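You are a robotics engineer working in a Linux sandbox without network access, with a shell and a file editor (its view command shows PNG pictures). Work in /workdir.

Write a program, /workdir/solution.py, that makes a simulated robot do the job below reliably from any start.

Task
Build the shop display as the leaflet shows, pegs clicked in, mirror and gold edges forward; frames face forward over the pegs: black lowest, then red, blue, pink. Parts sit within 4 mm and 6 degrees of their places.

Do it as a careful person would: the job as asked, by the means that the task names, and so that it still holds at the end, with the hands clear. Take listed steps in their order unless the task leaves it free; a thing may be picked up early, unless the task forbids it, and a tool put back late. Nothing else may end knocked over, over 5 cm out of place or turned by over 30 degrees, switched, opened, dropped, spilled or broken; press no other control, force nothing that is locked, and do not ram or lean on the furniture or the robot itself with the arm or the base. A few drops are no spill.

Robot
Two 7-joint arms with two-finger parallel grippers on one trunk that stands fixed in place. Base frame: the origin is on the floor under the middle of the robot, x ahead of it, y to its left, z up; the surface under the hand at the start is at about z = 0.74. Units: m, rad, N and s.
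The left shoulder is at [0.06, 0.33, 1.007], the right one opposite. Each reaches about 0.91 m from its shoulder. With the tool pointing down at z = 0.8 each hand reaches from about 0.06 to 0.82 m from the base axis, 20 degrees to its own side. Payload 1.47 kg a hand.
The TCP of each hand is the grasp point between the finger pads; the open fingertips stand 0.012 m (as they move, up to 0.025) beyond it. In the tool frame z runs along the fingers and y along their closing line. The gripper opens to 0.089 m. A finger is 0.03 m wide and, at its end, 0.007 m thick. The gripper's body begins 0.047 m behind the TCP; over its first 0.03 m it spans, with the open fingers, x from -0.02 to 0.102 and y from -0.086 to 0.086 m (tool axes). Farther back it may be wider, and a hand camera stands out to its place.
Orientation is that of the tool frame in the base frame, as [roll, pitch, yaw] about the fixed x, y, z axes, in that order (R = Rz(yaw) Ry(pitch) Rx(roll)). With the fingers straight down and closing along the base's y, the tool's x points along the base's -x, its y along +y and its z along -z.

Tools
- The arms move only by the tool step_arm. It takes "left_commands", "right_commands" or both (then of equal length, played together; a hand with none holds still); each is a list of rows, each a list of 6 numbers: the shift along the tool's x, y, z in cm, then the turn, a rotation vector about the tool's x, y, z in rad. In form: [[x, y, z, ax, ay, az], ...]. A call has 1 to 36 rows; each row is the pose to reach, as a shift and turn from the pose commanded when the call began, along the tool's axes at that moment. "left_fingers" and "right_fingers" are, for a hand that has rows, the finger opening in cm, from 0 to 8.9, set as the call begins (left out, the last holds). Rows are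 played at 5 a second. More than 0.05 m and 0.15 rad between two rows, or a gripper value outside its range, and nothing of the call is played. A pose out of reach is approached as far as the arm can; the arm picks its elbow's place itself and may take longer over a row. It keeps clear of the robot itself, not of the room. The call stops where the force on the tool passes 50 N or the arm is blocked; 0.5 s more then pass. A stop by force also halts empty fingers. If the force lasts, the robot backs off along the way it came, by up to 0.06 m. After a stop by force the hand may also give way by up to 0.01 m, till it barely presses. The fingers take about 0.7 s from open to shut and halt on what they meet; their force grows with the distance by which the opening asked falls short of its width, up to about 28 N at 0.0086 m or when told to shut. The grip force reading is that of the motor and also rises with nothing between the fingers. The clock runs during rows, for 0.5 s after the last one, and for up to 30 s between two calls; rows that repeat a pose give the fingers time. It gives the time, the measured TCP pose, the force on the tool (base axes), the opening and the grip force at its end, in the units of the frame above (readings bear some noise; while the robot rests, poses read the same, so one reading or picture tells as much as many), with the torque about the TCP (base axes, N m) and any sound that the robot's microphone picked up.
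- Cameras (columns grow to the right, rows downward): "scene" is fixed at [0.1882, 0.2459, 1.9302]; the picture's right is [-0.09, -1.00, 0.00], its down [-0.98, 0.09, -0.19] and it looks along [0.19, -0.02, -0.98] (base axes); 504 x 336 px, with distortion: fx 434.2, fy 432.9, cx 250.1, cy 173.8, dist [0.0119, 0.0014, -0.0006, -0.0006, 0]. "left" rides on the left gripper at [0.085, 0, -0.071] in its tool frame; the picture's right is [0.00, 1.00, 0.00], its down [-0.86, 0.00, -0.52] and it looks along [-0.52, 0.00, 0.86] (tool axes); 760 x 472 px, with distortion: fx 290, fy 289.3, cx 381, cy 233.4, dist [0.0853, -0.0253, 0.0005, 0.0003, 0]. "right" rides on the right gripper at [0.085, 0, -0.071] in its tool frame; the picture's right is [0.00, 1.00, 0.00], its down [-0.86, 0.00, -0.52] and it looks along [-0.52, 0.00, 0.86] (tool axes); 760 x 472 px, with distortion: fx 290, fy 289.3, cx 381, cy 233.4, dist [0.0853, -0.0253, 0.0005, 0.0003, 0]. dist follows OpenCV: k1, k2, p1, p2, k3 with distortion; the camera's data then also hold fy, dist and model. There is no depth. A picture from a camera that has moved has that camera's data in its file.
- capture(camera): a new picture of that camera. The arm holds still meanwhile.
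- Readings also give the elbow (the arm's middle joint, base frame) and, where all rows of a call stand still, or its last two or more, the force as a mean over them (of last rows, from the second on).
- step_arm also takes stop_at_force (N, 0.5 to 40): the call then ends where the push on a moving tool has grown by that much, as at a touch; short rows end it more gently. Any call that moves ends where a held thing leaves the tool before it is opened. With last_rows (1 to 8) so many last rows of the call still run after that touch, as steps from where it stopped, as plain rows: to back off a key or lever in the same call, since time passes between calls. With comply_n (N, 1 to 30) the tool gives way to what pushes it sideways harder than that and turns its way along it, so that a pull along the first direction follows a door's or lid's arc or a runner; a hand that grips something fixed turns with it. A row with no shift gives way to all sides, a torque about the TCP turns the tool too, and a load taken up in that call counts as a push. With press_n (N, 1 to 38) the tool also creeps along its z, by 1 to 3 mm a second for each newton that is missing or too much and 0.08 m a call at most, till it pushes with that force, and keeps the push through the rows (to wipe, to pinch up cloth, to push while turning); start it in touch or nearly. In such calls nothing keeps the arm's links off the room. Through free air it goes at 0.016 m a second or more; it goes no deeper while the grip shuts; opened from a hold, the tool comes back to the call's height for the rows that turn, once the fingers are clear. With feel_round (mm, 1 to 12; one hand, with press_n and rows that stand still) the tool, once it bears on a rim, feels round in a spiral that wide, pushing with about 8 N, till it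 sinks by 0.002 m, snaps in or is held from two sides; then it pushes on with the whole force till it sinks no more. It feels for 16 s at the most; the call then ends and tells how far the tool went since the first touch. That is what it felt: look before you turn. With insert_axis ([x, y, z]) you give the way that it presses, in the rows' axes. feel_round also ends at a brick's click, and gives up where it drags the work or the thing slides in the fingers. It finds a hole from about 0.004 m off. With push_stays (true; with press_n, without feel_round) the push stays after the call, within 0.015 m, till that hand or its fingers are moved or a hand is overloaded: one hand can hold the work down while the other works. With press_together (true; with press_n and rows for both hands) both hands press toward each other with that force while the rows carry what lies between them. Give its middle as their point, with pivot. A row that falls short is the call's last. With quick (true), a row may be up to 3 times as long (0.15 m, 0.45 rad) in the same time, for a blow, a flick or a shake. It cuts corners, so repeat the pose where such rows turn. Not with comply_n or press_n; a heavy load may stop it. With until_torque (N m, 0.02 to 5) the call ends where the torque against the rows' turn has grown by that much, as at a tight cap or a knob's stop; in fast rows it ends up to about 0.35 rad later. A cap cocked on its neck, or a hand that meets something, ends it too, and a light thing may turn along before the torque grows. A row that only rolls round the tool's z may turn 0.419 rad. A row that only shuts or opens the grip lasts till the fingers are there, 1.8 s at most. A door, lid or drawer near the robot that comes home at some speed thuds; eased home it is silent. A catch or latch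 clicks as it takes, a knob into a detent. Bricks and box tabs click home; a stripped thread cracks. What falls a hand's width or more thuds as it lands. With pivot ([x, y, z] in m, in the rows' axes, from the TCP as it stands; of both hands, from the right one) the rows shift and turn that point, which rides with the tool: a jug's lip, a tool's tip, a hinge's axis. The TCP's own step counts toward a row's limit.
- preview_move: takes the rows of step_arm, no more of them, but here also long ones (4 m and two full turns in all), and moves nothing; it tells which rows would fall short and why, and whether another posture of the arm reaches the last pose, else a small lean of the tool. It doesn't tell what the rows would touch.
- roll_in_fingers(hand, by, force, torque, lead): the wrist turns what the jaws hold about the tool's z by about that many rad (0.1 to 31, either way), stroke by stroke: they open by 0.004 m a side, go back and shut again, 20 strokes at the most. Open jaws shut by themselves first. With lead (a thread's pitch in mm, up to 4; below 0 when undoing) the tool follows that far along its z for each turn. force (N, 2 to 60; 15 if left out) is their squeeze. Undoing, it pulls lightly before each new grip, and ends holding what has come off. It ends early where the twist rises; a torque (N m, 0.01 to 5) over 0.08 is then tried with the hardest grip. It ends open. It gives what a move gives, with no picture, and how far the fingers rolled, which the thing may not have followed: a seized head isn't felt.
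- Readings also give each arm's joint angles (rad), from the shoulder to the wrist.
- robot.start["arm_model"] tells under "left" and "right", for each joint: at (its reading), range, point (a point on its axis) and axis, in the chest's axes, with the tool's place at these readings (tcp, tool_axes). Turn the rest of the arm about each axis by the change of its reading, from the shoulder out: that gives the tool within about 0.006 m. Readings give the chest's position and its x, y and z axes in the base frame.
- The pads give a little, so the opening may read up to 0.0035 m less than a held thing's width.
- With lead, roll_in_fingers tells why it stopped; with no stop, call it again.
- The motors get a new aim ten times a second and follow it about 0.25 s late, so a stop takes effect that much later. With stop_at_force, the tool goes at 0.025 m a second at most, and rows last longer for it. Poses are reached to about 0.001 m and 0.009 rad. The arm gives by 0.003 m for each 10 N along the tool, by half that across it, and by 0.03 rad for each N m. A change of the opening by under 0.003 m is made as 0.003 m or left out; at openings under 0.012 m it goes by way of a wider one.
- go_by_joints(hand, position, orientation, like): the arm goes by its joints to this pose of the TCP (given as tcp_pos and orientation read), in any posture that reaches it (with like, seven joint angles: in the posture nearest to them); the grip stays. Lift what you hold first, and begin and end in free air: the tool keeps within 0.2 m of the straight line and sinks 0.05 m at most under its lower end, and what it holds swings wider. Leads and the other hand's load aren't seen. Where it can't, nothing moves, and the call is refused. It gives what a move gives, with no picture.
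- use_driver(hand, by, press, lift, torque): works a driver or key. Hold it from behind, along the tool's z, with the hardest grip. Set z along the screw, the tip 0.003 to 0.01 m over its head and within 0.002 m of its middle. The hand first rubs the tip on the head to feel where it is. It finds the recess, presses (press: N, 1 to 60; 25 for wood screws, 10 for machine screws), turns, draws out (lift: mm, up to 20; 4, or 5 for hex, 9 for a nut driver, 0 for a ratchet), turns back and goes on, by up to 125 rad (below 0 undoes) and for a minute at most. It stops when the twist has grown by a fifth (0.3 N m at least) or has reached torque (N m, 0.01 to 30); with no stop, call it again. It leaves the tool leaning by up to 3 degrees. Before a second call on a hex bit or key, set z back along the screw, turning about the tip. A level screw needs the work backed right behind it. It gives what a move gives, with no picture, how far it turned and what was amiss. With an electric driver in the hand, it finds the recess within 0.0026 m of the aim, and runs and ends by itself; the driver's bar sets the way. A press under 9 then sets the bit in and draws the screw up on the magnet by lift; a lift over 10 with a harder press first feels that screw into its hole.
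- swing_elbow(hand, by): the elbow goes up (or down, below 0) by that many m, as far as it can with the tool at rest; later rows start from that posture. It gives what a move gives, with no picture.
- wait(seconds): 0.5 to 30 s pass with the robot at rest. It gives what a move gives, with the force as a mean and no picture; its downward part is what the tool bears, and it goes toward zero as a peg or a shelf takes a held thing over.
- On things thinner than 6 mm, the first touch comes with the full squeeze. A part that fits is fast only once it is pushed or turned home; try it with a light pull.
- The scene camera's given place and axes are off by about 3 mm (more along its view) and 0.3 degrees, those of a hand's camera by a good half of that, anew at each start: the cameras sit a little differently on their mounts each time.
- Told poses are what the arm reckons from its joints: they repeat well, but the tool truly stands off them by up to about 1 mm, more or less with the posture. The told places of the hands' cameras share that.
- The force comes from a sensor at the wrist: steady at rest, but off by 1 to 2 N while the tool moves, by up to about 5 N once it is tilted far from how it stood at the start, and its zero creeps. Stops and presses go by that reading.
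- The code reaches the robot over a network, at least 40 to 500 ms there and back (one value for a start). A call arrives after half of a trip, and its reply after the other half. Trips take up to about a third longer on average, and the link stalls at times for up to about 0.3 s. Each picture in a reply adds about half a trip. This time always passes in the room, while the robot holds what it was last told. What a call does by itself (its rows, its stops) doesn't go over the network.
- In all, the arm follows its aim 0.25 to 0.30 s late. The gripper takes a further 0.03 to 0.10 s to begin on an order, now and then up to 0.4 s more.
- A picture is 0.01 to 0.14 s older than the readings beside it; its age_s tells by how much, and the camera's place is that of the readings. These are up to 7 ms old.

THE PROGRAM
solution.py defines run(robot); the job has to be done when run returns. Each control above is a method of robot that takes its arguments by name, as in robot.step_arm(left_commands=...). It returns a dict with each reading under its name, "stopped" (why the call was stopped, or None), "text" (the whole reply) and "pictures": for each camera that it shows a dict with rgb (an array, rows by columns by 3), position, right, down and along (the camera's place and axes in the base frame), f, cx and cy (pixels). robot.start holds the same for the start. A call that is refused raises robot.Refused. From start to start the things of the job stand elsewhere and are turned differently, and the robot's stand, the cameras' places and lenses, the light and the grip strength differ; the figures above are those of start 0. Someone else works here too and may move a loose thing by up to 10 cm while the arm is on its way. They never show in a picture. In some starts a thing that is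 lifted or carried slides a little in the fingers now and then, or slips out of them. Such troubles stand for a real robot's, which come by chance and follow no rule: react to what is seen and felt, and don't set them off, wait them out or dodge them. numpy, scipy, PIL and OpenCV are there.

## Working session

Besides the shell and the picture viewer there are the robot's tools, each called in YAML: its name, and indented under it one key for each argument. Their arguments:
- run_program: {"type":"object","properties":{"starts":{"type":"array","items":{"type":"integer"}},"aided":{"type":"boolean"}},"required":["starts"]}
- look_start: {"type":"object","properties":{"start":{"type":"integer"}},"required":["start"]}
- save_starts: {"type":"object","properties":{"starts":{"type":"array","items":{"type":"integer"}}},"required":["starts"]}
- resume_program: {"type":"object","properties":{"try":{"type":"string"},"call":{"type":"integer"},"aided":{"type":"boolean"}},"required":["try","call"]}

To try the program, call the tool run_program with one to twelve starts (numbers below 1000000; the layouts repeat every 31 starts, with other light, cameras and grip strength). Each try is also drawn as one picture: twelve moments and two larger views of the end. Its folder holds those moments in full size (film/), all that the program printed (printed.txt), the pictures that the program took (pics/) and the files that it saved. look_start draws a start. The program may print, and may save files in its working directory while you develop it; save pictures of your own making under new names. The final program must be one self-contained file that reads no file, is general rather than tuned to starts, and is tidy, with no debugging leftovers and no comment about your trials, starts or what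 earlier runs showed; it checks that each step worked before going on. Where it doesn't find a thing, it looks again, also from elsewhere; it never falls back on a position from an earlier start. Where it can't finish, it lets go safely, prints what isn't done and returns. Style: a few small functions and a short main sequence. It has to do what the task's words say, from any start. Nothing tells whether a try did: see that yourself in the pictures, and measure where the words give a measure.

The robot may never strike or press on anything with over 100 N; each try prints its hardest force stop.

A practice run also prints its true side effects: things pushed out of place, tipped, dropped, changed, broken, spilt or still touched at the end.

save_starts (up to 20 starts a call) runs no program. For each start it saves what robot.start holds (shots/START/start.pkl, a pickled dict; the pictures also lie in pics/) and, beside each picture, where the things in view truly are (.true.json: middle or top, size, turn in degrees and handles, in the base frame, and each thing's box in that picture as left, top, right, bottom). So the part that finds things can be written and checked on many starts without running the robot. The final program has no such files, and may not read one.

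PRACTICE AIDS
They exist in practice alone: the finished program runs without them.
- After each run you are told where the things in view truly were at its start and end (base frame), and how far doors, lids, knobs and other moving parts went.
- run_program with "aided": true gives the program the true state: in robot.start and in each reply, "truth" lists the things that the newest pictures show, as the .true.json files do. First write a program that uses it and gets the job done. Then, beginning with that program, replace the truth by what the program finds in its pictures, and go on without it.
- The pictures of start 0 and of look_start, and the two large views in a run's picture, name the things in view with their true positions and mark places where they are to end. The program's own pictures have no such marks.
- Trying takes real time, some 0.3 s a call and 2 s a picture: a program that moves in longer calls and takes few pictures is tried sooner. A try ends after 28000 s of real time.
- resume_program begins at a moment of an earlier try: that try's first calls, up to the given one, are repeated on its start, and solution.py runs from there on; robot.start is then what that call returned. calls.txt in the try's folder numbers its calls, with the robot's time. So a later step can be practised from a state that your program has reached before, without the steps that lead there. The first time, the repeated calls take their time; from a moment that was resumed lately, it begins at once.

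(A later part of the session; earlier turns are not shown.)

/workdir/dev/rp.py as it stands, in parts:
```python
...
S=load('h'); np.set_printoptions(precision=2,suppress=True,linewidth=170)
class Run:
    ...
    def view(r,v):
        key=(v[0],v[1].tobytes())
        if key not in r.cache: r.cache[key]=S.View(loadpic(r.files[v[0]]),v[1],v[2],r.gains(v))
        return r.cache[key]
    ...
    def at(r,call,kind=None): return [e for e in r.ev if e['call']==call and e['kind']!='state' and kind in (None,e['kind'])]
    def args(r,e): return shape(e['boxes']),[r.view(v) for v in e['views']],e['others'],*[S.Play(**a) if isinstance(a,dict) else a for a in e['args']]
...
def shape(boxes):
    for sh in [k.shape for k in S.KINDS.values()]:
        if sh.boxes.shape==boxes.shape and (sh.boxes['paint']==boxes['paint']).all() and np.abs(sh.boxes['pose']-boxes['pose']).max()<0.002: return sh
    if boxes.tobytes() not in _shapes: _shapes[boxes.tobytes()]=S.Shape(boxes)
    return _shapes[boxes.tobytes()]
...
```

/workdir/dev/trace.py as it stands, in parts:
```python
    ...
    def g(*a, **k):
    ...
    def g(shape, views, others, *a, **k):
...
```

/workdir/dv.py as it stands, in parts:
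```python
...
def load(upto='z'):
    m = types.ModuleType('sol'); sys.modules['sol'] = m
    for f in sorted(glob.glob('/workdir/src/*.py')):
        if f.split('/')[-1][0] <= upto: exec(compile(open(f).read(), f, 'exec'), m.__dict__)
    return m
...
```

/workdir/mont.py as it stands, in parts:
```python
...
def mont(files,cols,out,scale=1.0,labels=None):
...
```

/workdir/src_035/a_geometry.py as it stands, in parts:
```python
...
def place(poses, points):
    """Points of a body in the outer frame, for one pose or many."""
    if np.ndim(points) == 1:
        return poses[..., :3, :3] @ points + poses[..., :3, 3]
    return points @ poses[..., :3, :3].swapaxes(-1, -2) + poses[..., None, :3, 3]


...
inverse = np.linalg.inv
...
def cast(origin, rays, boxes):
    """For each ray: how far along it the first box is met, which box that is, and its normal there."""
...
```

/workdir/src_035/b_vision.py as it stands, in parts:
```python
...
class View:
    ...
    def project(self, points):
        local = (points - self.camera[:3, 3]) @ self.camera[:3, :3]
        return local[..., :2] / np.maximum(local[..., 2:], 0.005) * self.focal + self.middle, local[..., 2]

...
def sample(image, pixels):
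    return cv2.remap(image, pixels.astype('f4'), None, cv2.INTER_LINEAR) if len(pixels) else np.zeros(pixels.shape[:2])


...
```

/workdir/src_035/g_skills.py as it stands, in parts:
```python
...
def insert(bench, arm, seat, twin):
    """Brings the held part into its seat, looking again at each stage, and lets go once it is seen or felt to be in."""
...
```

```bash
cd /workdir; cat src/b_vision.py
```

```text
# ---------------------------------------------------------------- seeing

ANY = (-9, -9, 369, 369)
PAINTS = {  # Ranges of hue (degrees), saturation and brightness: from, wholly from, wholly to, to.
    'table': [((120, 135, 165, 178), (0.15, 0.27, 0.6, 0.7), (0.15, 0.25, 2, 2))],
    'teal': [((161, 170, 190, 198), (0.2, 0.33, 2, 2), (0.06, 0.14, 2, 2)),
             ((152, 160, 190, 198), (0.56, 0.68, 2, 2), (0.06, 0.14, 2, 2))],
    'navy': [((180, 200, 242, 255), (0.1, 0.2, 2, 2), (0.02, 0.08, 0.68, 0.8))],
    'blue': [((175, 212, 245, 258), (0.28, 0.45, 2, 2), (0.12, 0.22, 2, 2))],
    'red': [((-16, -8, 12, 26), (0.25, 0.52, 2, 2), (0.15, 0.28, 2, 2))],
    'pink': [((-40, -25, 8, 25), (0.06, 0.17, 0.42, 0.55), (0.36, 0.52, 2, 2))],
    'gold': [((36, 42, 65, 95), (0.28, 0.45, 2, 2), (0.14, 0.26, 2, 2)),
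             ((28, 34, 65, 95), (0.58, 0.7, 2, 2), (0.14, 0.26, 2, 2)),
             ((28, 36, 105, 122), (0.5, 0.62, 2, 2), (0.05, 0.1, 0.33, 0.45))],
    'wood': [((18, 25, 41, 48), (0.2, 0.3, 0.8, 2), (0.12, 0.3, 2, 2))],
    'card': [((18, 25, 56, 66), (0.25, 0.36, 2, 2), (0.12, 0.24, 2, 2))],
    'purple': [((250, 265, 300, 315), (0.25, 0.4, 2, 2), (0.06, 0.14, 2, 2))],
    'white': [(ANY, (-1, -1, 0.17, 0.27), (0.5, 0.72, 2, 2))],
    'grey': [(ANY, (-1, -1, 0.16, 0.28), (-1, -1, 0.7, 0.85))],
    'black': [(ANY, (-1, -1, 0.36, 0.52), (-1, -1, 0.17, 0.42))],
    'shade': [(ANY, (-1, -1, 2, 2), (-1, -1, 0.35, 0.7))],
    'glass': [(ANY, (-1, -1, 2, 2), (-1, -1, 0.5, 0.7))]}


class View:
    """A picture freed of its distortion and colour cast, with the pose of its camera and the robot's boxes at that time."""

    def __init__(self, picture, camera, robot_boxes, gains):
        self.camera, self.robot_boxes, self.gains, self.known = camera, robot_boxes, gains, {}
        self.focal, self.middle = np.array([picture['f'], picture['fy']]), np.array([picture['cx'], picture['cy']]) - 0.5
        self.lens = np.r_[np.c_[np.diag(self.focal), self.middle], [Z]]
        balanced = cv2.transform(np.ascontiguousarray(picture['rgb'], np.uint8), np.diag(gains / gains[1]))
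        whole = cv2.cvtColor(balanced, cv2.COLOR_RGB2RGBA)
        flat = cv2.undistort(whole, self.lens, np.array(picture['dist'], float))
        self.rgb, self.valid = cv2.GaussianBlur(flat[..., :3], (0, 0), 0.5), (flat[..., 3] == 255).astype(np.uint8)
        self.hsv = cv2.cvtColor(self.rgb, cv2.COLOR_RGB2HSV_FULL)

    def project(self, points):
        local = (points - self.camera[:3, 3]) @ self.camera[:3, :3]
        return local[..., :2] / np.maximum(local[..., 2:], 0.005) * self.focal + self.middle, local[..., 2]

    def rays(self, pixels):
        return np.c_[(pixels - self.middle) / self.focal, np.ones(len(pixels))] @ self.camera[:3, :3].T

    def likeness(self, paint):
        """How much each pixel looks like this paint, from 0 to 255."""
        if paint not in self.known:
            level, ramp, layers = np.arange(256) / 256, (0, 255, 255, 0), []
            for hue, saturation, brightness in PAINTS[paint]:
                table = np.dstack([np.interp((level * 360 - hue[0]) % 360 + hue[0] + 1e-6, hue, ramp),
                                   np.interp(level, saturation, ramp), np.interp(level * self.gains[1], brightness, ramp)])
                h, s, v = cv2.split(cv2.LUT(self.hsv, table.astype(np.uint8)))
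                layers.append(np.minimum(np.minimum(h, s), v))
            self.known[paint] = np.max(layers, 0) * self.valid
        return self.known[paint]

    def cover(self, boxes, shown=True):
        """The pixels of these boxes, or of those that are to be shown as far as higher ones leave them in sight."""
        mask, points = np.zeros_like(self.valid), corners(boxes)
        (pixels, depths), shown = self.project(points), np.broadcast_to(shown, len(boxes))
        for k in np.argsort(points[..., 2].max(1)):
            if depths[k].max() > 0.005:
                cv2.fillConvexPoly(mask, cv2.convexHull(np.rint(pixels[k]).astype(np.int32)), int(shown[k]))
        return grown(mask, 2)

    def shadows(self, others):
        """The pixels that may be dark without showing a thin black thing: wide dark patches and the walls of other things."""
        rows, columns = np.mgrid[2:self.valid.shape[0]:4, 2:self.valid.shape[1]:4]
        boxes = others[(others['paint'] != 'white') & (others['half'].max(1) > 0.04)]
        far, _, normals = cast(self.camera[:3, 3], self.rays(np.c_[columns.ravel(), rows.ravel()]), joined([TOP, boxes]))
        walls = cv2.resize(np.uint8(255 * (np.isfinite(far) & (normals[:, 2] < 0.5))).reshape(rows.shape), self.valid.shape[::-1])
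        return np.maximum(grown(walls, 2), grown(255 - grown(255 - self.likeness('black'), 9), 9))

    def evidence(self, paints, others):
        """Likeness to each paint, without the pixels that the robot and other things account for."""
        told, known = self.cover(self.robot_boxes) * 255, set(others['paint'])
        if 'black' in paints:
            told, known = np.maximum(told, self.shadows(others)), known - {'grey'}
        for paint in known:
            shown = others['paint'] == paint
            told = np.maximum(told, (self.cover(others, shown) if paint == 'wood' else self.cover(others[shown])) * self.likeness(paint))
        return np.array([cv2.subtract(self.likeness(paint), grown(told, 1)) for paint in paints])


def grown(image, pixels):
    return cv2.dilate(image, np.ones((2 * pixels + 1,) * 2, np.uint8))


def sample(image, pixels):
    return cv2.remap(image, pixels.astype('f4'), None, cv2.INTER_LINEAR) if len(pixels) else np.zeros(pixels.shape[:2])


@dataclass
class Play:
    """How far a thing may be off: within a plane (shift, turn) and out of it (lift, tilt)."""
    shift: float
    turn: float
    lift: float = 1 * MM
    tilt: float = 0.004
    normal: np.ndarray = field(default_factory=Z.copy)

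    def spread(self):
        along, zero = np.outer(self.normal, self.normal), np.zeros((3, 3))
        across = np.eye(3) - along
        return np.block([[self.shift * across + self.lift * along, zero], [zero, self.turn * along + self.tilt * across]])


def nudged(poses, pivot, steps):
    centre = place(poses, pivot)
    return pose(centre + steps[..., :3], steps[..., 3:]) @ pose(-centre) @ poses


class Search:
    """Finds poses that put a shape's paints inside its edges, and not outside them."""

    def __init__(self, shape, views, others):
        edges = shape.edges[shape.edges['paint'] != 'glass'][:200]
        paints, self.paint = np.unique(edges['paint'], return_inverse=True)
        self.shape, self.views, self.main = shape, views, np.bincount(self.paint).argmax()
        self.points = np.stack([edges['at'] + edges['in'], edges['at'] + edges['out'] * max(2.5 * MM, shape.size / 40)], 1)
        self.sharp = [view.evidence(paints, others) for view in views]
        self.soft = [np.array([cv2.blur(layer, (5, 5)) for layer in layers]) for layers in self.sharp]

    def score(self, poses, images, count):
        points = self.points[:count].reshape(-1, 3)
        points, total = np.c_[points, np.ones(len(points))].T.astype('f4'), 0
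        weights = np.tile(np.float32([1, -0.7]), points.shape[1] // 2)
        for view, layers in zip(self.views, images):
            rows = (view.lens @ inverse(view.camera)[:3] @ poses).astype('f4').swapaxes(0, 1)
            u, v, depth = rows @ points
            depth = np.maximum(depth, 0.005)
            v = np.clip(v / depth, 0, layers.shape[1] - 1) + np.repeat(self.paint[:count], 2).astype('f4') * layers.shape[1]
            total = total + cv2.remap(np.concatenate(layers), u / depth, v, cv2.INTER_NEAREST) @ weights
        return total

    def on_paint(self, view, layers, heights):
        """Points at these heights that a view shows in the shape's main paint."""
        pixels, eye = np.argwhere(layers[self.main] > 100)[:, ::-1], view.camera[:3, 3]
        rays = view.rays(RANDOM.choice(pixels if len(pixels) else [(0, 0)], len(heights)))
        return eye + rays * ((heights - eye[2]) / np.minimum(rays[:, 2], -0.01))[:, None]

    def own_points(self, poses):
        return place(poses, RANDOM.choice(self.points[self.paint == self.main, :1], len(poses)))[:, 0]

    def guesses(self, resting, inside):
        """Poses like the resting ones, turned any way, with a point of the shape on a pixel of its paint."""
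        count, found = 24000 // len(self.views), [resting[:1]]
        for view, layers in zip(self.views, self.sharp):
            poses = pose(turn=np.outer(RANDOM.uniform(0, 2 * math.pi, count), Z)) @ RANDOM.choice(resting, count)
            own = self.own_points(poses)
            poses[:, :3, 3] += self.on_paint(view, layers, own[:, 2]) - own
            found.append(poses[inside(place(poses, self.shape.centre))])
        return np.concatenate(found)

    def tumbles(self, inside):
        """Poses turned anyhow and at any height, with a point of the shape where several views show its paint."""
        heights = TABLE + 0.25 * RANDOM.random(80000 // len(self.views)) ** 2
        points = np.concatenate([self.on_paint(view, layers, heights) for view, layers in zip(self.views, self.sharp)])
        votes = sum(sample(layers[self.main], view.project(points.reshape(-1, 100, 3))[0]).ravel() / 255
                    for view, layers in zip(self.views, self.soft))
        points = points[np.argsort(RANDOM.random(len(points)) * 0.6 - votes)[:8000]]
        points = np.r_[points[:1], points[inside(points)]]
        poses = pose(turn=Rotation.from_quat(RANDOM.normal(size=(30000, 4))).as_rotvec())
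        poses[:, :3, 3] = RANDOM.choice(points, len(poses)) - self.own_points(poses)
        lowest = place(poses, self.points[:40, 0])[..., 2].min(1)
        return np.r_[poses[:1], poses[(lowest > TABLE - 5 * MM) & inside(place(poses, self.shape.centre))]]

    def distinct(self, poses, scores, count):
        """The best poses, leaving out those that are nearly the same as a better one."""
        marks, left, picked = place(poses, self.points[:12, 0]), np.argsort(-scores), []
        while len(left) and len(picked) < count:
            picked.append(left[0])
            left = left[length(marks[left] - marks[left[0]]).max(1) > max(5 * MM, self.shape.size / 25)]
        return poses[picked]

    def climb(self, poses, play, keep):
        """The best poses reached from these by ever smaller random steps, best first."""
        poses = poses[np.argsort(-self.score(poses, self.soft, 24))[:2500]]
        poses = self.distinct(poses, self.score(poses, self.soft, 80), keep)
        for stage in range(10):
            steps = RANDOM.normal(size=(len(poses), 24 + 4 * stage, 6)) @ play.spread() * 0.72 ** stage
            steps *= RANDOM.random(steps.shape[:2])[..., None] * (np.arange(steps.shape[1]) > 0)[:, None]
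            tries = nudged(poses[:, None], self.shape.centre, steps)
            scores = self.score(tries.reshape(-1, 4, 4), self.soft if stage < 6 else self.sharp, 80 + 13 * stage)
            scores = scores.reshape(len(poses), -1)
            poses = self.distinct(tries[np.arange(len(poses)), scores.argmax(1)], scores.max(1), max(3, len(poses) * 0.72))
        return poses


class Outline:
    """The edges of a shape that show in a view, and what lies on their two sides."""

    def __init__(self, view, shape, where, others):
        edges = shape.edges[:800]
        pixels, depth = view.project(place(where, edges['at']))
        along, out = (view.project(place(where, edges['at'] + 1e-4 * edges[way]))[0] - pixels for way in ('along', 'out'))
        normals = unit(along[:, ::-1] * (1, -1))
        normals *= np.where((normals * out).sum(1) < 0, -1, 1)[:, None]
        keep = (depth > 0.03) & (length(along) * depth > 0.006)
        keep &= sample(view.valid, pixels[:, None] + normals[:, None] * [[-4], [4]]).min(1) > 0
        others = joined([others, view.robot_boxes])
        spots = view.project(corners(others))[0]
        near = (spots.max(1) > pixels.min(0) - 2).all(1) & (spots.min(1) < pixels.max(0) + 2).all(1)
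        boxes, eye = joined([moved(shape.boxes, where), others[near]]), view.camera[:3, 3]
        keep[keep] = cast(eye, view.rays(pixels[keep]), boxes)[0] > depth[keep] - 0.8 * MM
        pixels, normals, depth = pixels[keep], normals[keep], depth[keep]
        paint, own, upness, hidden = [], [], [], False
        for side in (-1.2, 1.2):
            far, which, normal = cast(eye, view.rays(pixels + side * normals), boxes)
            paint.append(np.where(np.isinf(far), 'table', boxes['paint'][which]))
            own.append(np.isfinite(far) & (which < len(shape.boxes)))
            upness.append(np.where(np.isinf(far), 1, normal[:, 2]))
            hidden = hidden | (~own[-1] & (far < depth - 2 * MM))
        same, step = paint[0] == paint[1], upness[0] - upness[1]
        shows = own[0] & ~hidden & (~same | (np.abs(step) > 0.6))
        self.view, self.at, self.normals = view, edges['at'][keep][shows], normals[shows]
        self.inner, self.outer = paint[0][shows], np.where(own[1], paint[1], '')[shows]
        self.crease = (same * np.sign(step))[shows, None]

    def measure(self, where, reach):
        """For each edge point: the pixel where the edge is seen, and how clearly."""
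        view, offsets = self.view, np.arange(-2 * reach - 3, 2 * reach + 4) / 2
        pixels = view.project(place(where, self.at))[0]
        lines = pixels[:, None] + self.normals[:, None] * offsets[:, None]
        colours = sample(view.rgb, lines).astype(float)
        slope = length(colours[:, 4:-2] - colours[:, 2:-4])
        darkens = np.sign(colours[:, :-6].sum(2) - colours[:, 6:].sum(2))
        fits = np.zeros_like(slope)
        for paint in set(self.inner) | set(self.outer) - {''}:
            like = sample(view.likeness(paint), lines) / 255
            before, after = like[:, :-6], like[:, 6:]
            inner = np.where(self.crease, (darkens == self.crease) * np.minimum(before, after) * 0.6, before - after)
            fits = np.maximum(fits, (self.inner == paint)[:, None] * inner)
            fits = np.maximum(fits, (self.outer == paint)[:, None] * (self.crease == 0) * (after - before))
        offsets = offsets[3:-3]
        best = (np.sqrt(slope) * fits * np.exp(-(offsets / reach) ** 2)).argmax(1)
        centre, each = offsets[best], np.arange(len(best))
        for _ in range(3):
            weights = slope ** 2 * np.exp(-(offsets - centre[:, None]) ** 2 / 1.5) + 1e-9
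            centre = weights @ offsets / weights.sum(1)
        clear = np.minimum(1, 2.5 * fits[each, best]) * np.clip(slope[each, best] / 6 - 0.5, 0, 1)
        return pixels + self.normals * centre[:, None], clear

    def errors(self, where, seen, pivot):
        """How far the seen edges are from the shape's, and how that changes with a small step of the shape."""
        view, points = self.view, place(where, self.at)
        pixels, depth = view.project(points)
        by_shift = np.c_[self.normals * view.focal, -(self.normals * (pixels - view.middle)).sum(1)] / depth[:, None]
        by_shift = by_shift @ view.camera[:3, :3].T
        return ((seen - pixels) * self.normals).sum(1), np.c_[by_shift, np.cross(points - place(where, pivot), by_shift)]


@dataclass
class Fit:
    pose: np.ndarray
    matched: float = 0.0
    expected: int = 0

    @property
    def share(self):
        return self.matched / (self.expected + 4)

    @property
    def worth(self):
        return self.share * self.matched


def fit(shape, views, others, start, play, guess=None, pivot=None):
    """Lays the shape's edges on those in the views, keeping within the play about the guess.

    Blur moves all edges in or out a little. That swell is found along with the pose, lest it be taken for distance.
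    """
    where, guess, swell = start, start if guess is None else guess, 0
    pivot, stiffness = shape.centre if pivot is None else pivot, block_diag(inverse(play.spread() @ play.spread()), 1 / 0.4 ** 2)
    for stage, reach in enumerate((7, 4, 3, 3)):
        if stage % 2 == 0:
            outlines = [o for o in (Outline(view, shape, where, others) for view in views) if len(o.at) > 3]
        if not outlines:
            return Fit(start)
        seen, clear = zip(*(o.measure(where, reach) for o in outlines))
        clear = np.concatenate(clear)
        for scale in np.geomspace(reach * 0.7, reach * 0.3, 4):
            errors, slopes = map(np.concatenate, zip(*(o.errors(where, s, pivot) for o, s in zip(outlines, seen))))
            errors, slopes = errors - swell, np.c_[slopes, np.ones(len(slopes))]
            weights = clear / (1 + (errors / scale) ** 2) ** 2
            weights *= 1.5 * min(1, 60 / (weights.sum() + 1e-9))
            off = np.r_[place(where, pivot) - place(guess, pivot), turn_of(where @ inverse(guess)), swell]
            step = np.linalg.solve(slopes.T * weights @ slopes + stiffness, slopes.T @ (weights * errors) - stiffness @ off)
            where, swell = nudged(where, pivot, step[:6]), np.clip(swell + step[6], -1, 1)
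    return Fit(where, (clear * np.exp(-(errors / 1.5) ** 2)).sum(), len(clear))


def colour_gains(pictures):
    """The factors on red, green and blue that take out a camera's brightness and its warm or cold cast, going by the green top."""
    red, green, blue = np.concatenate([picture['rgb'][::4, ::4].reshape(-1, 3) for picture in pictures]).T.astype(float)
    top = (green > 1.35 * red) & (green > blue) & (green > 50)
    coldness = np.median(blue[top] / green[top]) / 0.8
    return (160 / np.percentile(green[top], 75)) ** 0.8 * coldness ** np.array([0.5, 0, -0.9])


def calibrated(mount, views, opening):
    """The camera's true pose on its hand, from where the open fingers show in views taken in the tool frame."""
    shape, others, play = Shape(fingers(opening)), gripper(opening)[4:10], Play(1.8 * MM, 0.002, 1.8 * MM, 0.002)
    found = Fit(np.eye(4))
    for spread, count in ((3 * MM, 40), (2 * MM, 20), (0, 1)):
        starts = pose(RANDOM.normal(size=(count, 3)) * spread) @ found.pose
        found = max((fit(shape, views, others, start, play, np.eye(4), mount[:3, 3]) for start in starts), key=lambda each: each.share)
    return inverse(found.pose) @ mount if found.share > 0.45 else mount


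def best_fit(shape, views, others, starts, play):
    return max((fit(shape, views, others, start, play) for start in starts), key=lambda found: found.worth)


def turned_round(shape, where):
    """The pose that is most easily taken for this one."""
    return where @ turn_about(shape.centre, math.pi * (X if shape is PEG else Z))


def refit(shape, views, others, starts, play, roam):
    """The fit at the first of these poses, unless one within the roaming play of any of them is clearly better."""
    near = fit(shape, views, others, starts[0], play)
    steps = RANDOM.normal(size=(300, len(starts), 6)) @ roam.spread()
    poses = Search(shape, views, others).climb(nudged(np.array(starts), shape.centre, steps).reshape(-1, 4, 4), roam, 12)
    far = best_fit(shape, views, others, poses[:2], play)
    return far if far.worth > 1.15 * near.worth + 20 * shape.size else near


def find(shape, views, others, resting, play, inside):
    """Looks for a shape wherever its centre is inside, in poses like the resting ones or, with none given, in any."""
    search = Search(shape, views, others)
    poses = search.tumbles(inside) if resting is None else search.guesses(resting, inside)
    poses = search.climb(poses, replace(play, shift=shape.size / 4, turn=0.6), 48)
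    return best_fit(shape, views, others, [*poses[:3], turned_round(shape, poses[0])], play)


def bench_outline(views):
    """The corners of the green top, from where the views show it."""
    xs, ys = np.meshgrid(np.arange(0.1, 1.2, 0.005), np.arange(-0.7, 1.1, 0.005))
    cells = np.dstack([xs, ys, np.full_like(xs, TABLE)])
    green = np.any([sample(view.likeness('table') * (view.hsv[..., 1] > 80), view.project(cells)[0]) > 128 for view in views], 0)
    pieces = cv2.connectedComponents(cv2.erode(green.astype(np.uint8), np.ones((3, 3), np.uint8)))[1]
    largest = np.bincount(pieces[pieces > 0]).argmax()
    return cv2.convexHull(cells[pieces == largest][:, :2].astype('f4'))[:, 0]


def within(outline, points):
    """How far the points lie inside a convex outline."""
    inward = unit((np.roll(outline, -1, 0) - outline)[:, ::-1] * (-1, 1))
    return (points[..., :2] @ inward.T - (outline * inward).sum(1)).min(-1)
```

```bash
cd /workdir; grep -nE "SNAP|bring seat" runs/035_start180/log.txt | cut -c1-150 | head -40; ls runs/035_start180 runs/035_start180/film
```

```text
220:    44 #19  bring seat side panel (78 9 8)
308:    88 #36  bring seat side panel (-78 9 8)
397:   121 #54  bring seat shelf (0 -77 42)
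482:   150 #70  bring seat shelf (0 -27 70)
566:   177 #86  bring seat shelf (0 23 98)
642:   221 #105 bring seat shelf (0 23 98)
722:   253 #121 bring seat shelf (0 73 126)
802:   284 #137 bring seat peg (0 -88 42)
838:   310 #149 bring seat peg (0 -88 42)
936:   402 #183    step l n=3  -> (476.0 250.1 827.7) F(-6.2 0.0 17.1) SNAP w0.0 
939:   403 #184 bring seat peg (0 -38 70)
1033:   502 #220    step l n=1  -> (526.0 250.1 855.3) F(-5.4 1.2 24.5) SNAP w0.0 
1036:   504 #221 bring seat peg (0 12 98)
1158:   602 #265 bring seat peg (0 62 126)
1250:   692 #299    step l n=2  -> (624.9 249.4 911.3) F(-4.0 0.3 13.7) SNAP w0.0 
1253:   693 #300 bring seat mirror (0 109 124)
1338:   730 #318 bring seat header (0 109 224)
1436:   784 #342 bring seat name plate (0 -116 10)
1523:   828 #362 bring seat black frame (0 -86 47)
1891:  1118 #454 bring seat black frame (0 -86 47)
2213:  1363 #533 bring seat black frame (0 -86 47)
2378:  1483 #571 bring seat black frame (0 -86 47)
2722:  1734 #654 bring seat black frame (0 -86 47)
runs/035_start180:
calls.txt
events.pkl
film
film.png
log.txt
pics
printed.txt
solution.py

runs/035_start180/film:
00_0s.png
01_64s.png
02_106s.png
03_174s.png
04_276s.png
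05_433s.png
06_615s.png
07_849s.png
08_1047s.png
09_1309s.png
10_1539s.png
11_1852s.png
```

View /workdir/runs/035_start180/film.png

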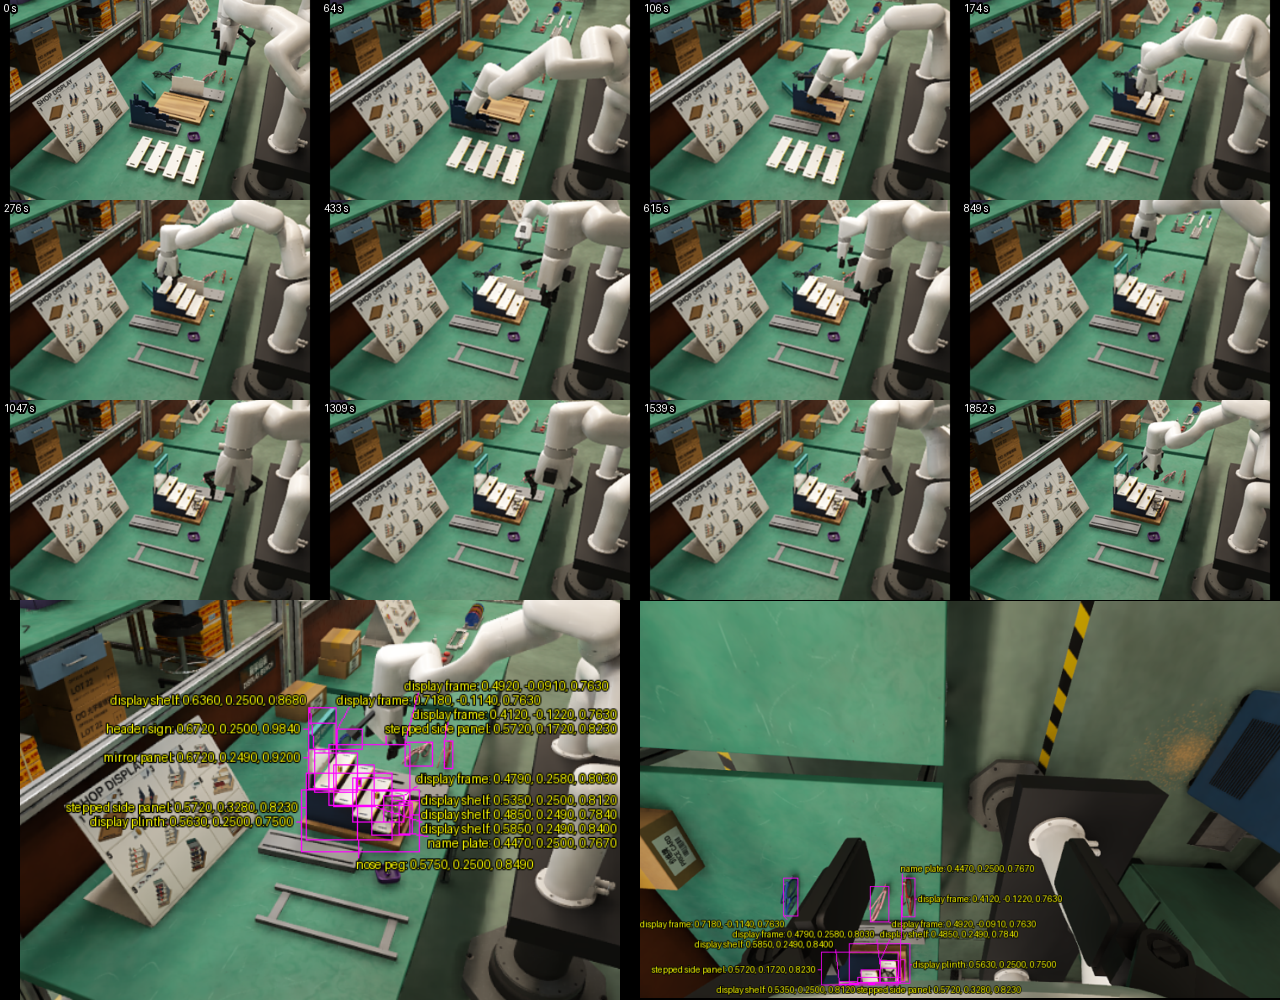

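```bash
cd /workdir; python dev/lg.py 035_180 248 265 3 | cut -c1-220 | head -50; cat > /tmp/t2.py <<'E'
import sys; sys.path.insert(0,'/workdir/dev')
from rp import *
r=Run('035_180'); ims=[];lab=[]
def crop(call,idx=0):
    e=[e for e in r.at(call)][idx]; sh,vs,*_=r.args(e)
    for v in vs[:2]:
        px,d=v.project(S.place(e['result']['pose'],sh.corners)); a=np.clip(px.min(0)-12,0,None).astype(int); b=(px.max(0)+12).astype(int)
        im=v.rgb[a[1]:b[1],a[0]:b[0],::-1]
        if im.shape[0]>im.shape[1]: im=np.rot90(im)
        s=min(900/im.shape[1],420/im.shape[0]); ims.append(cv2.resize(np.ascontiguousarray(im),None,fx=s,fy=s,interpolation=cv2.INTER_CUBIC)); lab.append(str(call))
for c in (105,108,110,124,126): crop(c)
mont(ims,2,'view/a.png',labels=lab)
E
OMP_NUM_THREADS=1 python /tmp/t2.py
```

```text
248    step l n=16 saf=3.5 -> (574.6 248.9 871.9) F(0.1 -0.1 3.1) w12.8 = 1
248   let_go left step l n=2 fingers=2.0 -> (573.7 248.6 869.7) F(0 -0.2 0.4) w19.6 step l n=5  -> (573.7 248.8 920.4) F(-0.3 0 0.1) w19.6 = (574 250 838) yaw -90 tilt 0.0
250  click_in left
251   step l n=6 fingers=0 -> (573.9 249.7 892.6) F(-0.1 -0.4 0.3) w0.0
252   step l n=9 saf=4 -> (574.4 249.6 883.6) F(-0.4 -0.3 1.6) M(0.02 0.03 0.03) w0 STOP9 touch
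252   bear left 17 2
253    step l n=3  -> (574.7 249.4 883.3) F(-3.5 -0.1 11.0) w0.0
254    step l n=1  -> (574.7 249.4 883.3) F(-5.8 0.2 16.3) w0.0
254   bear left 27 3
255    step l n=2  -> (574.6 249.1 883.2) F(-7.7 0.3 23.4) w0.0
256    step l n=1  -> (574.5 249.2 883.2) F(-6.5 0.6 24.2) w0.0
257    step l n=1  -> (574.4 249.4 883.2) F(-5.6 0.5 26.1) w0.0
257   bear left 36 3
258    step l n=2  -> (574.4 249.2 883.1) F(-6.8 1.0 32.0) w0.0
259    step l n=1  -> (574.3 249.3 883.1) F(-5.1 0.8 34.1) w0.0
260    step l n=1  -> (574.2 249.4 883.1) F(-3.3 0 34.7) w0.0
260   bear left 44 3
261    step l n=2  -> (574.3 249.4 883.1) F(-5.0 0.6 40.3) w0.0
262    step l n=1  -> (574.3 249.3 883.1) F(-7.0 1.2 44.0) w0.0
263    step l n=1  -> (574.2 249.3 883.1) F(-2.5 0.7 42.1) w0.0
264   step l n=6 fingers=3.0 -> (574.1 250.3 922.5) F(-0.4 -0.5 0.0) w29.9 = 0
265  confirm seat peg (0 12 98) peg@(575 249 848)
265   sits_right seat peg (0 12 98) peg@(575 249 848)
265    0.72 of 125 moved (-0.9 1.0 -0.3) (1.4 1.0 -2.4)
265    misfit 0.15 (0.4 0.3 0) (-0.8 1.4 -2.1) = 1 (574 250 838) yaw -32.3 tilt 1.6
265 bring seat peg (0 62 126)
265  best_plan peg@(542 -150 746) = plan 10.2 right grasp at(0 0 -6) z(0.00 -1.00 0.00) x(0.00 00 -1.00) w13 > left grasp at(0 0 15) z(0.00 0.00 -1.00) x(1.00 0.00 0.00) w13 cpu 1.1
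265  take_hold peg@(542 -150 746) right grasp at(0 0 -6) z(0.00 -1.00 0.00) x(0.00 00 -1.00) w13
265   park left
265    move left (300 620 1120) yaw -37.9 tilt 180.0
```

View /workdir/view/a.png

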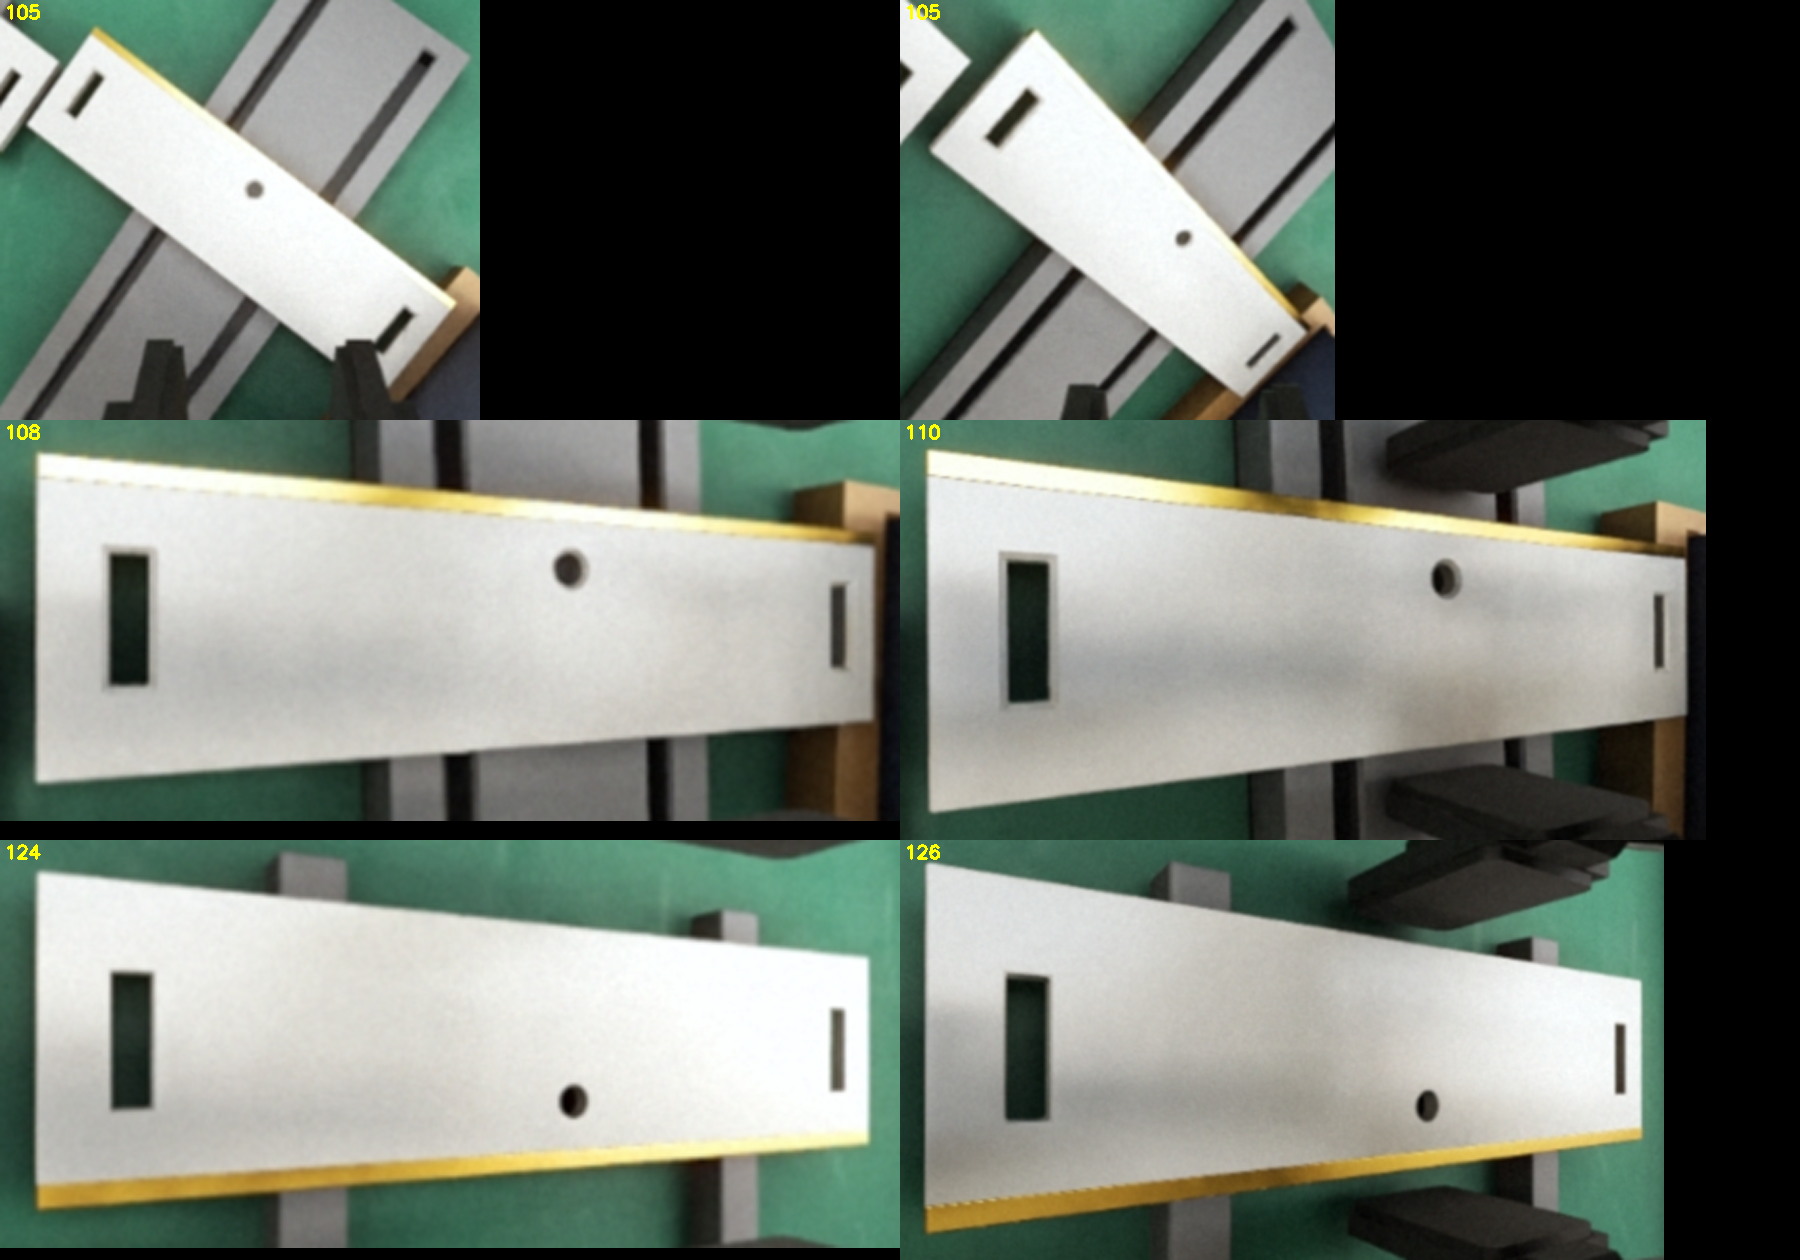

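```bash
cd /workdir; python dev/lg.py 035_171 53 74 3 | cut -c1-220 | head -50; grep -n "DISH" src/a_geometry.py; python - <<'E'
import json,glob
for f in sorted(glob.glob('/workdir/shots/16/pics/*.true.json'))[:3]:
    d=json.load(open(f)); L=d if isinstance(d,list) else d.get('things',d)
    print(f,[ (t.get('name'),t.get('centre'),t.get('size')) for t in L if any(w in str(t.get('name')) for w in ('ball','dish','bowl','tray'))])
E
cat > /tmp/t3.py <<'E'
import sys; sys.path.insert(0,'/workdir/dev')
from rp import *
import json
r=Run('035_171'); ims=[];lab=[]; seen=set()
c=np.array([0.52,0.24,0.75])
for e in r.ev:
    if e['kind']=='state': continue
    for v in e['views']:
        if v[0] in seen: continue
        seen.add(v[0]); loc=S.place(S.inverse(v[1]),c)
        if loc[2]>0.05 and abs(loc[0]/loc[2])<1.0 and abs(loc[1]/loc[2])<0.65 and S.cast(v[1][:3,3],(c-v[1][:3,3])[None],v[2])[0][0]>1:
            V=r.view(v); g=np.stack(np.meshgrid(np.linspace(0.44,0.62,300)[::-1],np.linspace(0.16,0.34,300)[::-1],indexing='ij'),-1); P=np.dstack([g,np.full(g.shape[:2],0.75)])
            ims.append(S.sample(V.rgb,V.project(P)[0])[...,::-1].copy()); lab.append(v[0])
print(len(ims)); k=sorted(set(list(range(0,min(12,len(ims))))+list(np.linspace(12,len(ims)-1,12).astype(int))))
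mont([ims[i] for i in k],6,'view/a.png',labels=[lab[i] for i in k])
E
OMP_NUM_THREADS=1 python /tmp/t3.py
```

```text
53   sits_right seat side panel (-78 9 8) side panel@(736 243 822)
53    0.72 of 235 moved (-1.1 0 0.4) (0.2 0.2 0.0)
53    misfit 0.23 (0.4 -0.6 0.1) (0 0.2 0.1) = 1 (735 243 747) yaw -92.2 tilt 0.2
53 prepare
53  choose_site = (658 153 740) yaw -97.9 tilt 0 cpu 13.2
53  make_room
53   unblock shelf@(813 592 754) = 0
53  draw_display
53   draw dish@(534 239 747) (505 243 740) yaw -101.6 tilt 0.0
53    take_hold dish@(534 239 747) left grasp at(0 0 10) z(0.00 00 -1.00) x(0.00 1.00 00) w50
60    step l n=8 saf=16 -> (505.4 241.2 766.6) F(1.5 -1.0 2.8) w51.9
60    let_go left
63    track dish@(479 244 748) 0.02
63  choose_site = (658 153 740) yaw -97.9 tilt 0 cpu 8.0
63  make_room
63   unblock shelf@(813 592 754) = 0
63  draw_display
63   draw plinth@(724 166 749) (658 153 740) yaw -97.9 tilt 0.0
63    take_hold side panel@(729 88 822) left grasp at(0 20 78) z(0.00 0.37 -0.93) x(0.00 0.93 0.37) w5
69    step l n=19 saf=16 -> (674.0 72.4 834.2) F(6.1 1.0 2.6) w5.2
69    let_go left
72    track plinth@(662 154 752) 0.02
72  choose_site =  cpu 3.4
72  make_room
72   unblock shelf@(813 592 754) = 0
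72 bring seat shelf (0 -77 42)
72  best_plan shelf@(603 488 755) = plan 0 left grasp at(0 0 2) z(0.00 0.00 -1.00) x(-1.00 0.00 00) w48
72  take_hold shelf@(603 488 755) left grasp at(0 0 2) z(0.00 0.00 -1.00) x(-1.00 0.00 00) w48
72   park right
72   move left (603 488 818) yaw 116.3 tilt 180 0.062 step l n=22  -> (603.9 488.8 818.4) F(0.2 -0.1 0.4) w11.9  step l n=2 fingers=6.2 -> (603.9 488.8 818.4) F(0.2 0 0.2) w62.3
202:DISH = Shape(box('purple', 25, 25, (0, 15)))
/workdir/shots/16/pics/000_left.true.json []
/workdir/shots/16/pics/000_right.true.json []
/workdir/shots/16/pics/000_scene.true.json []
60
```

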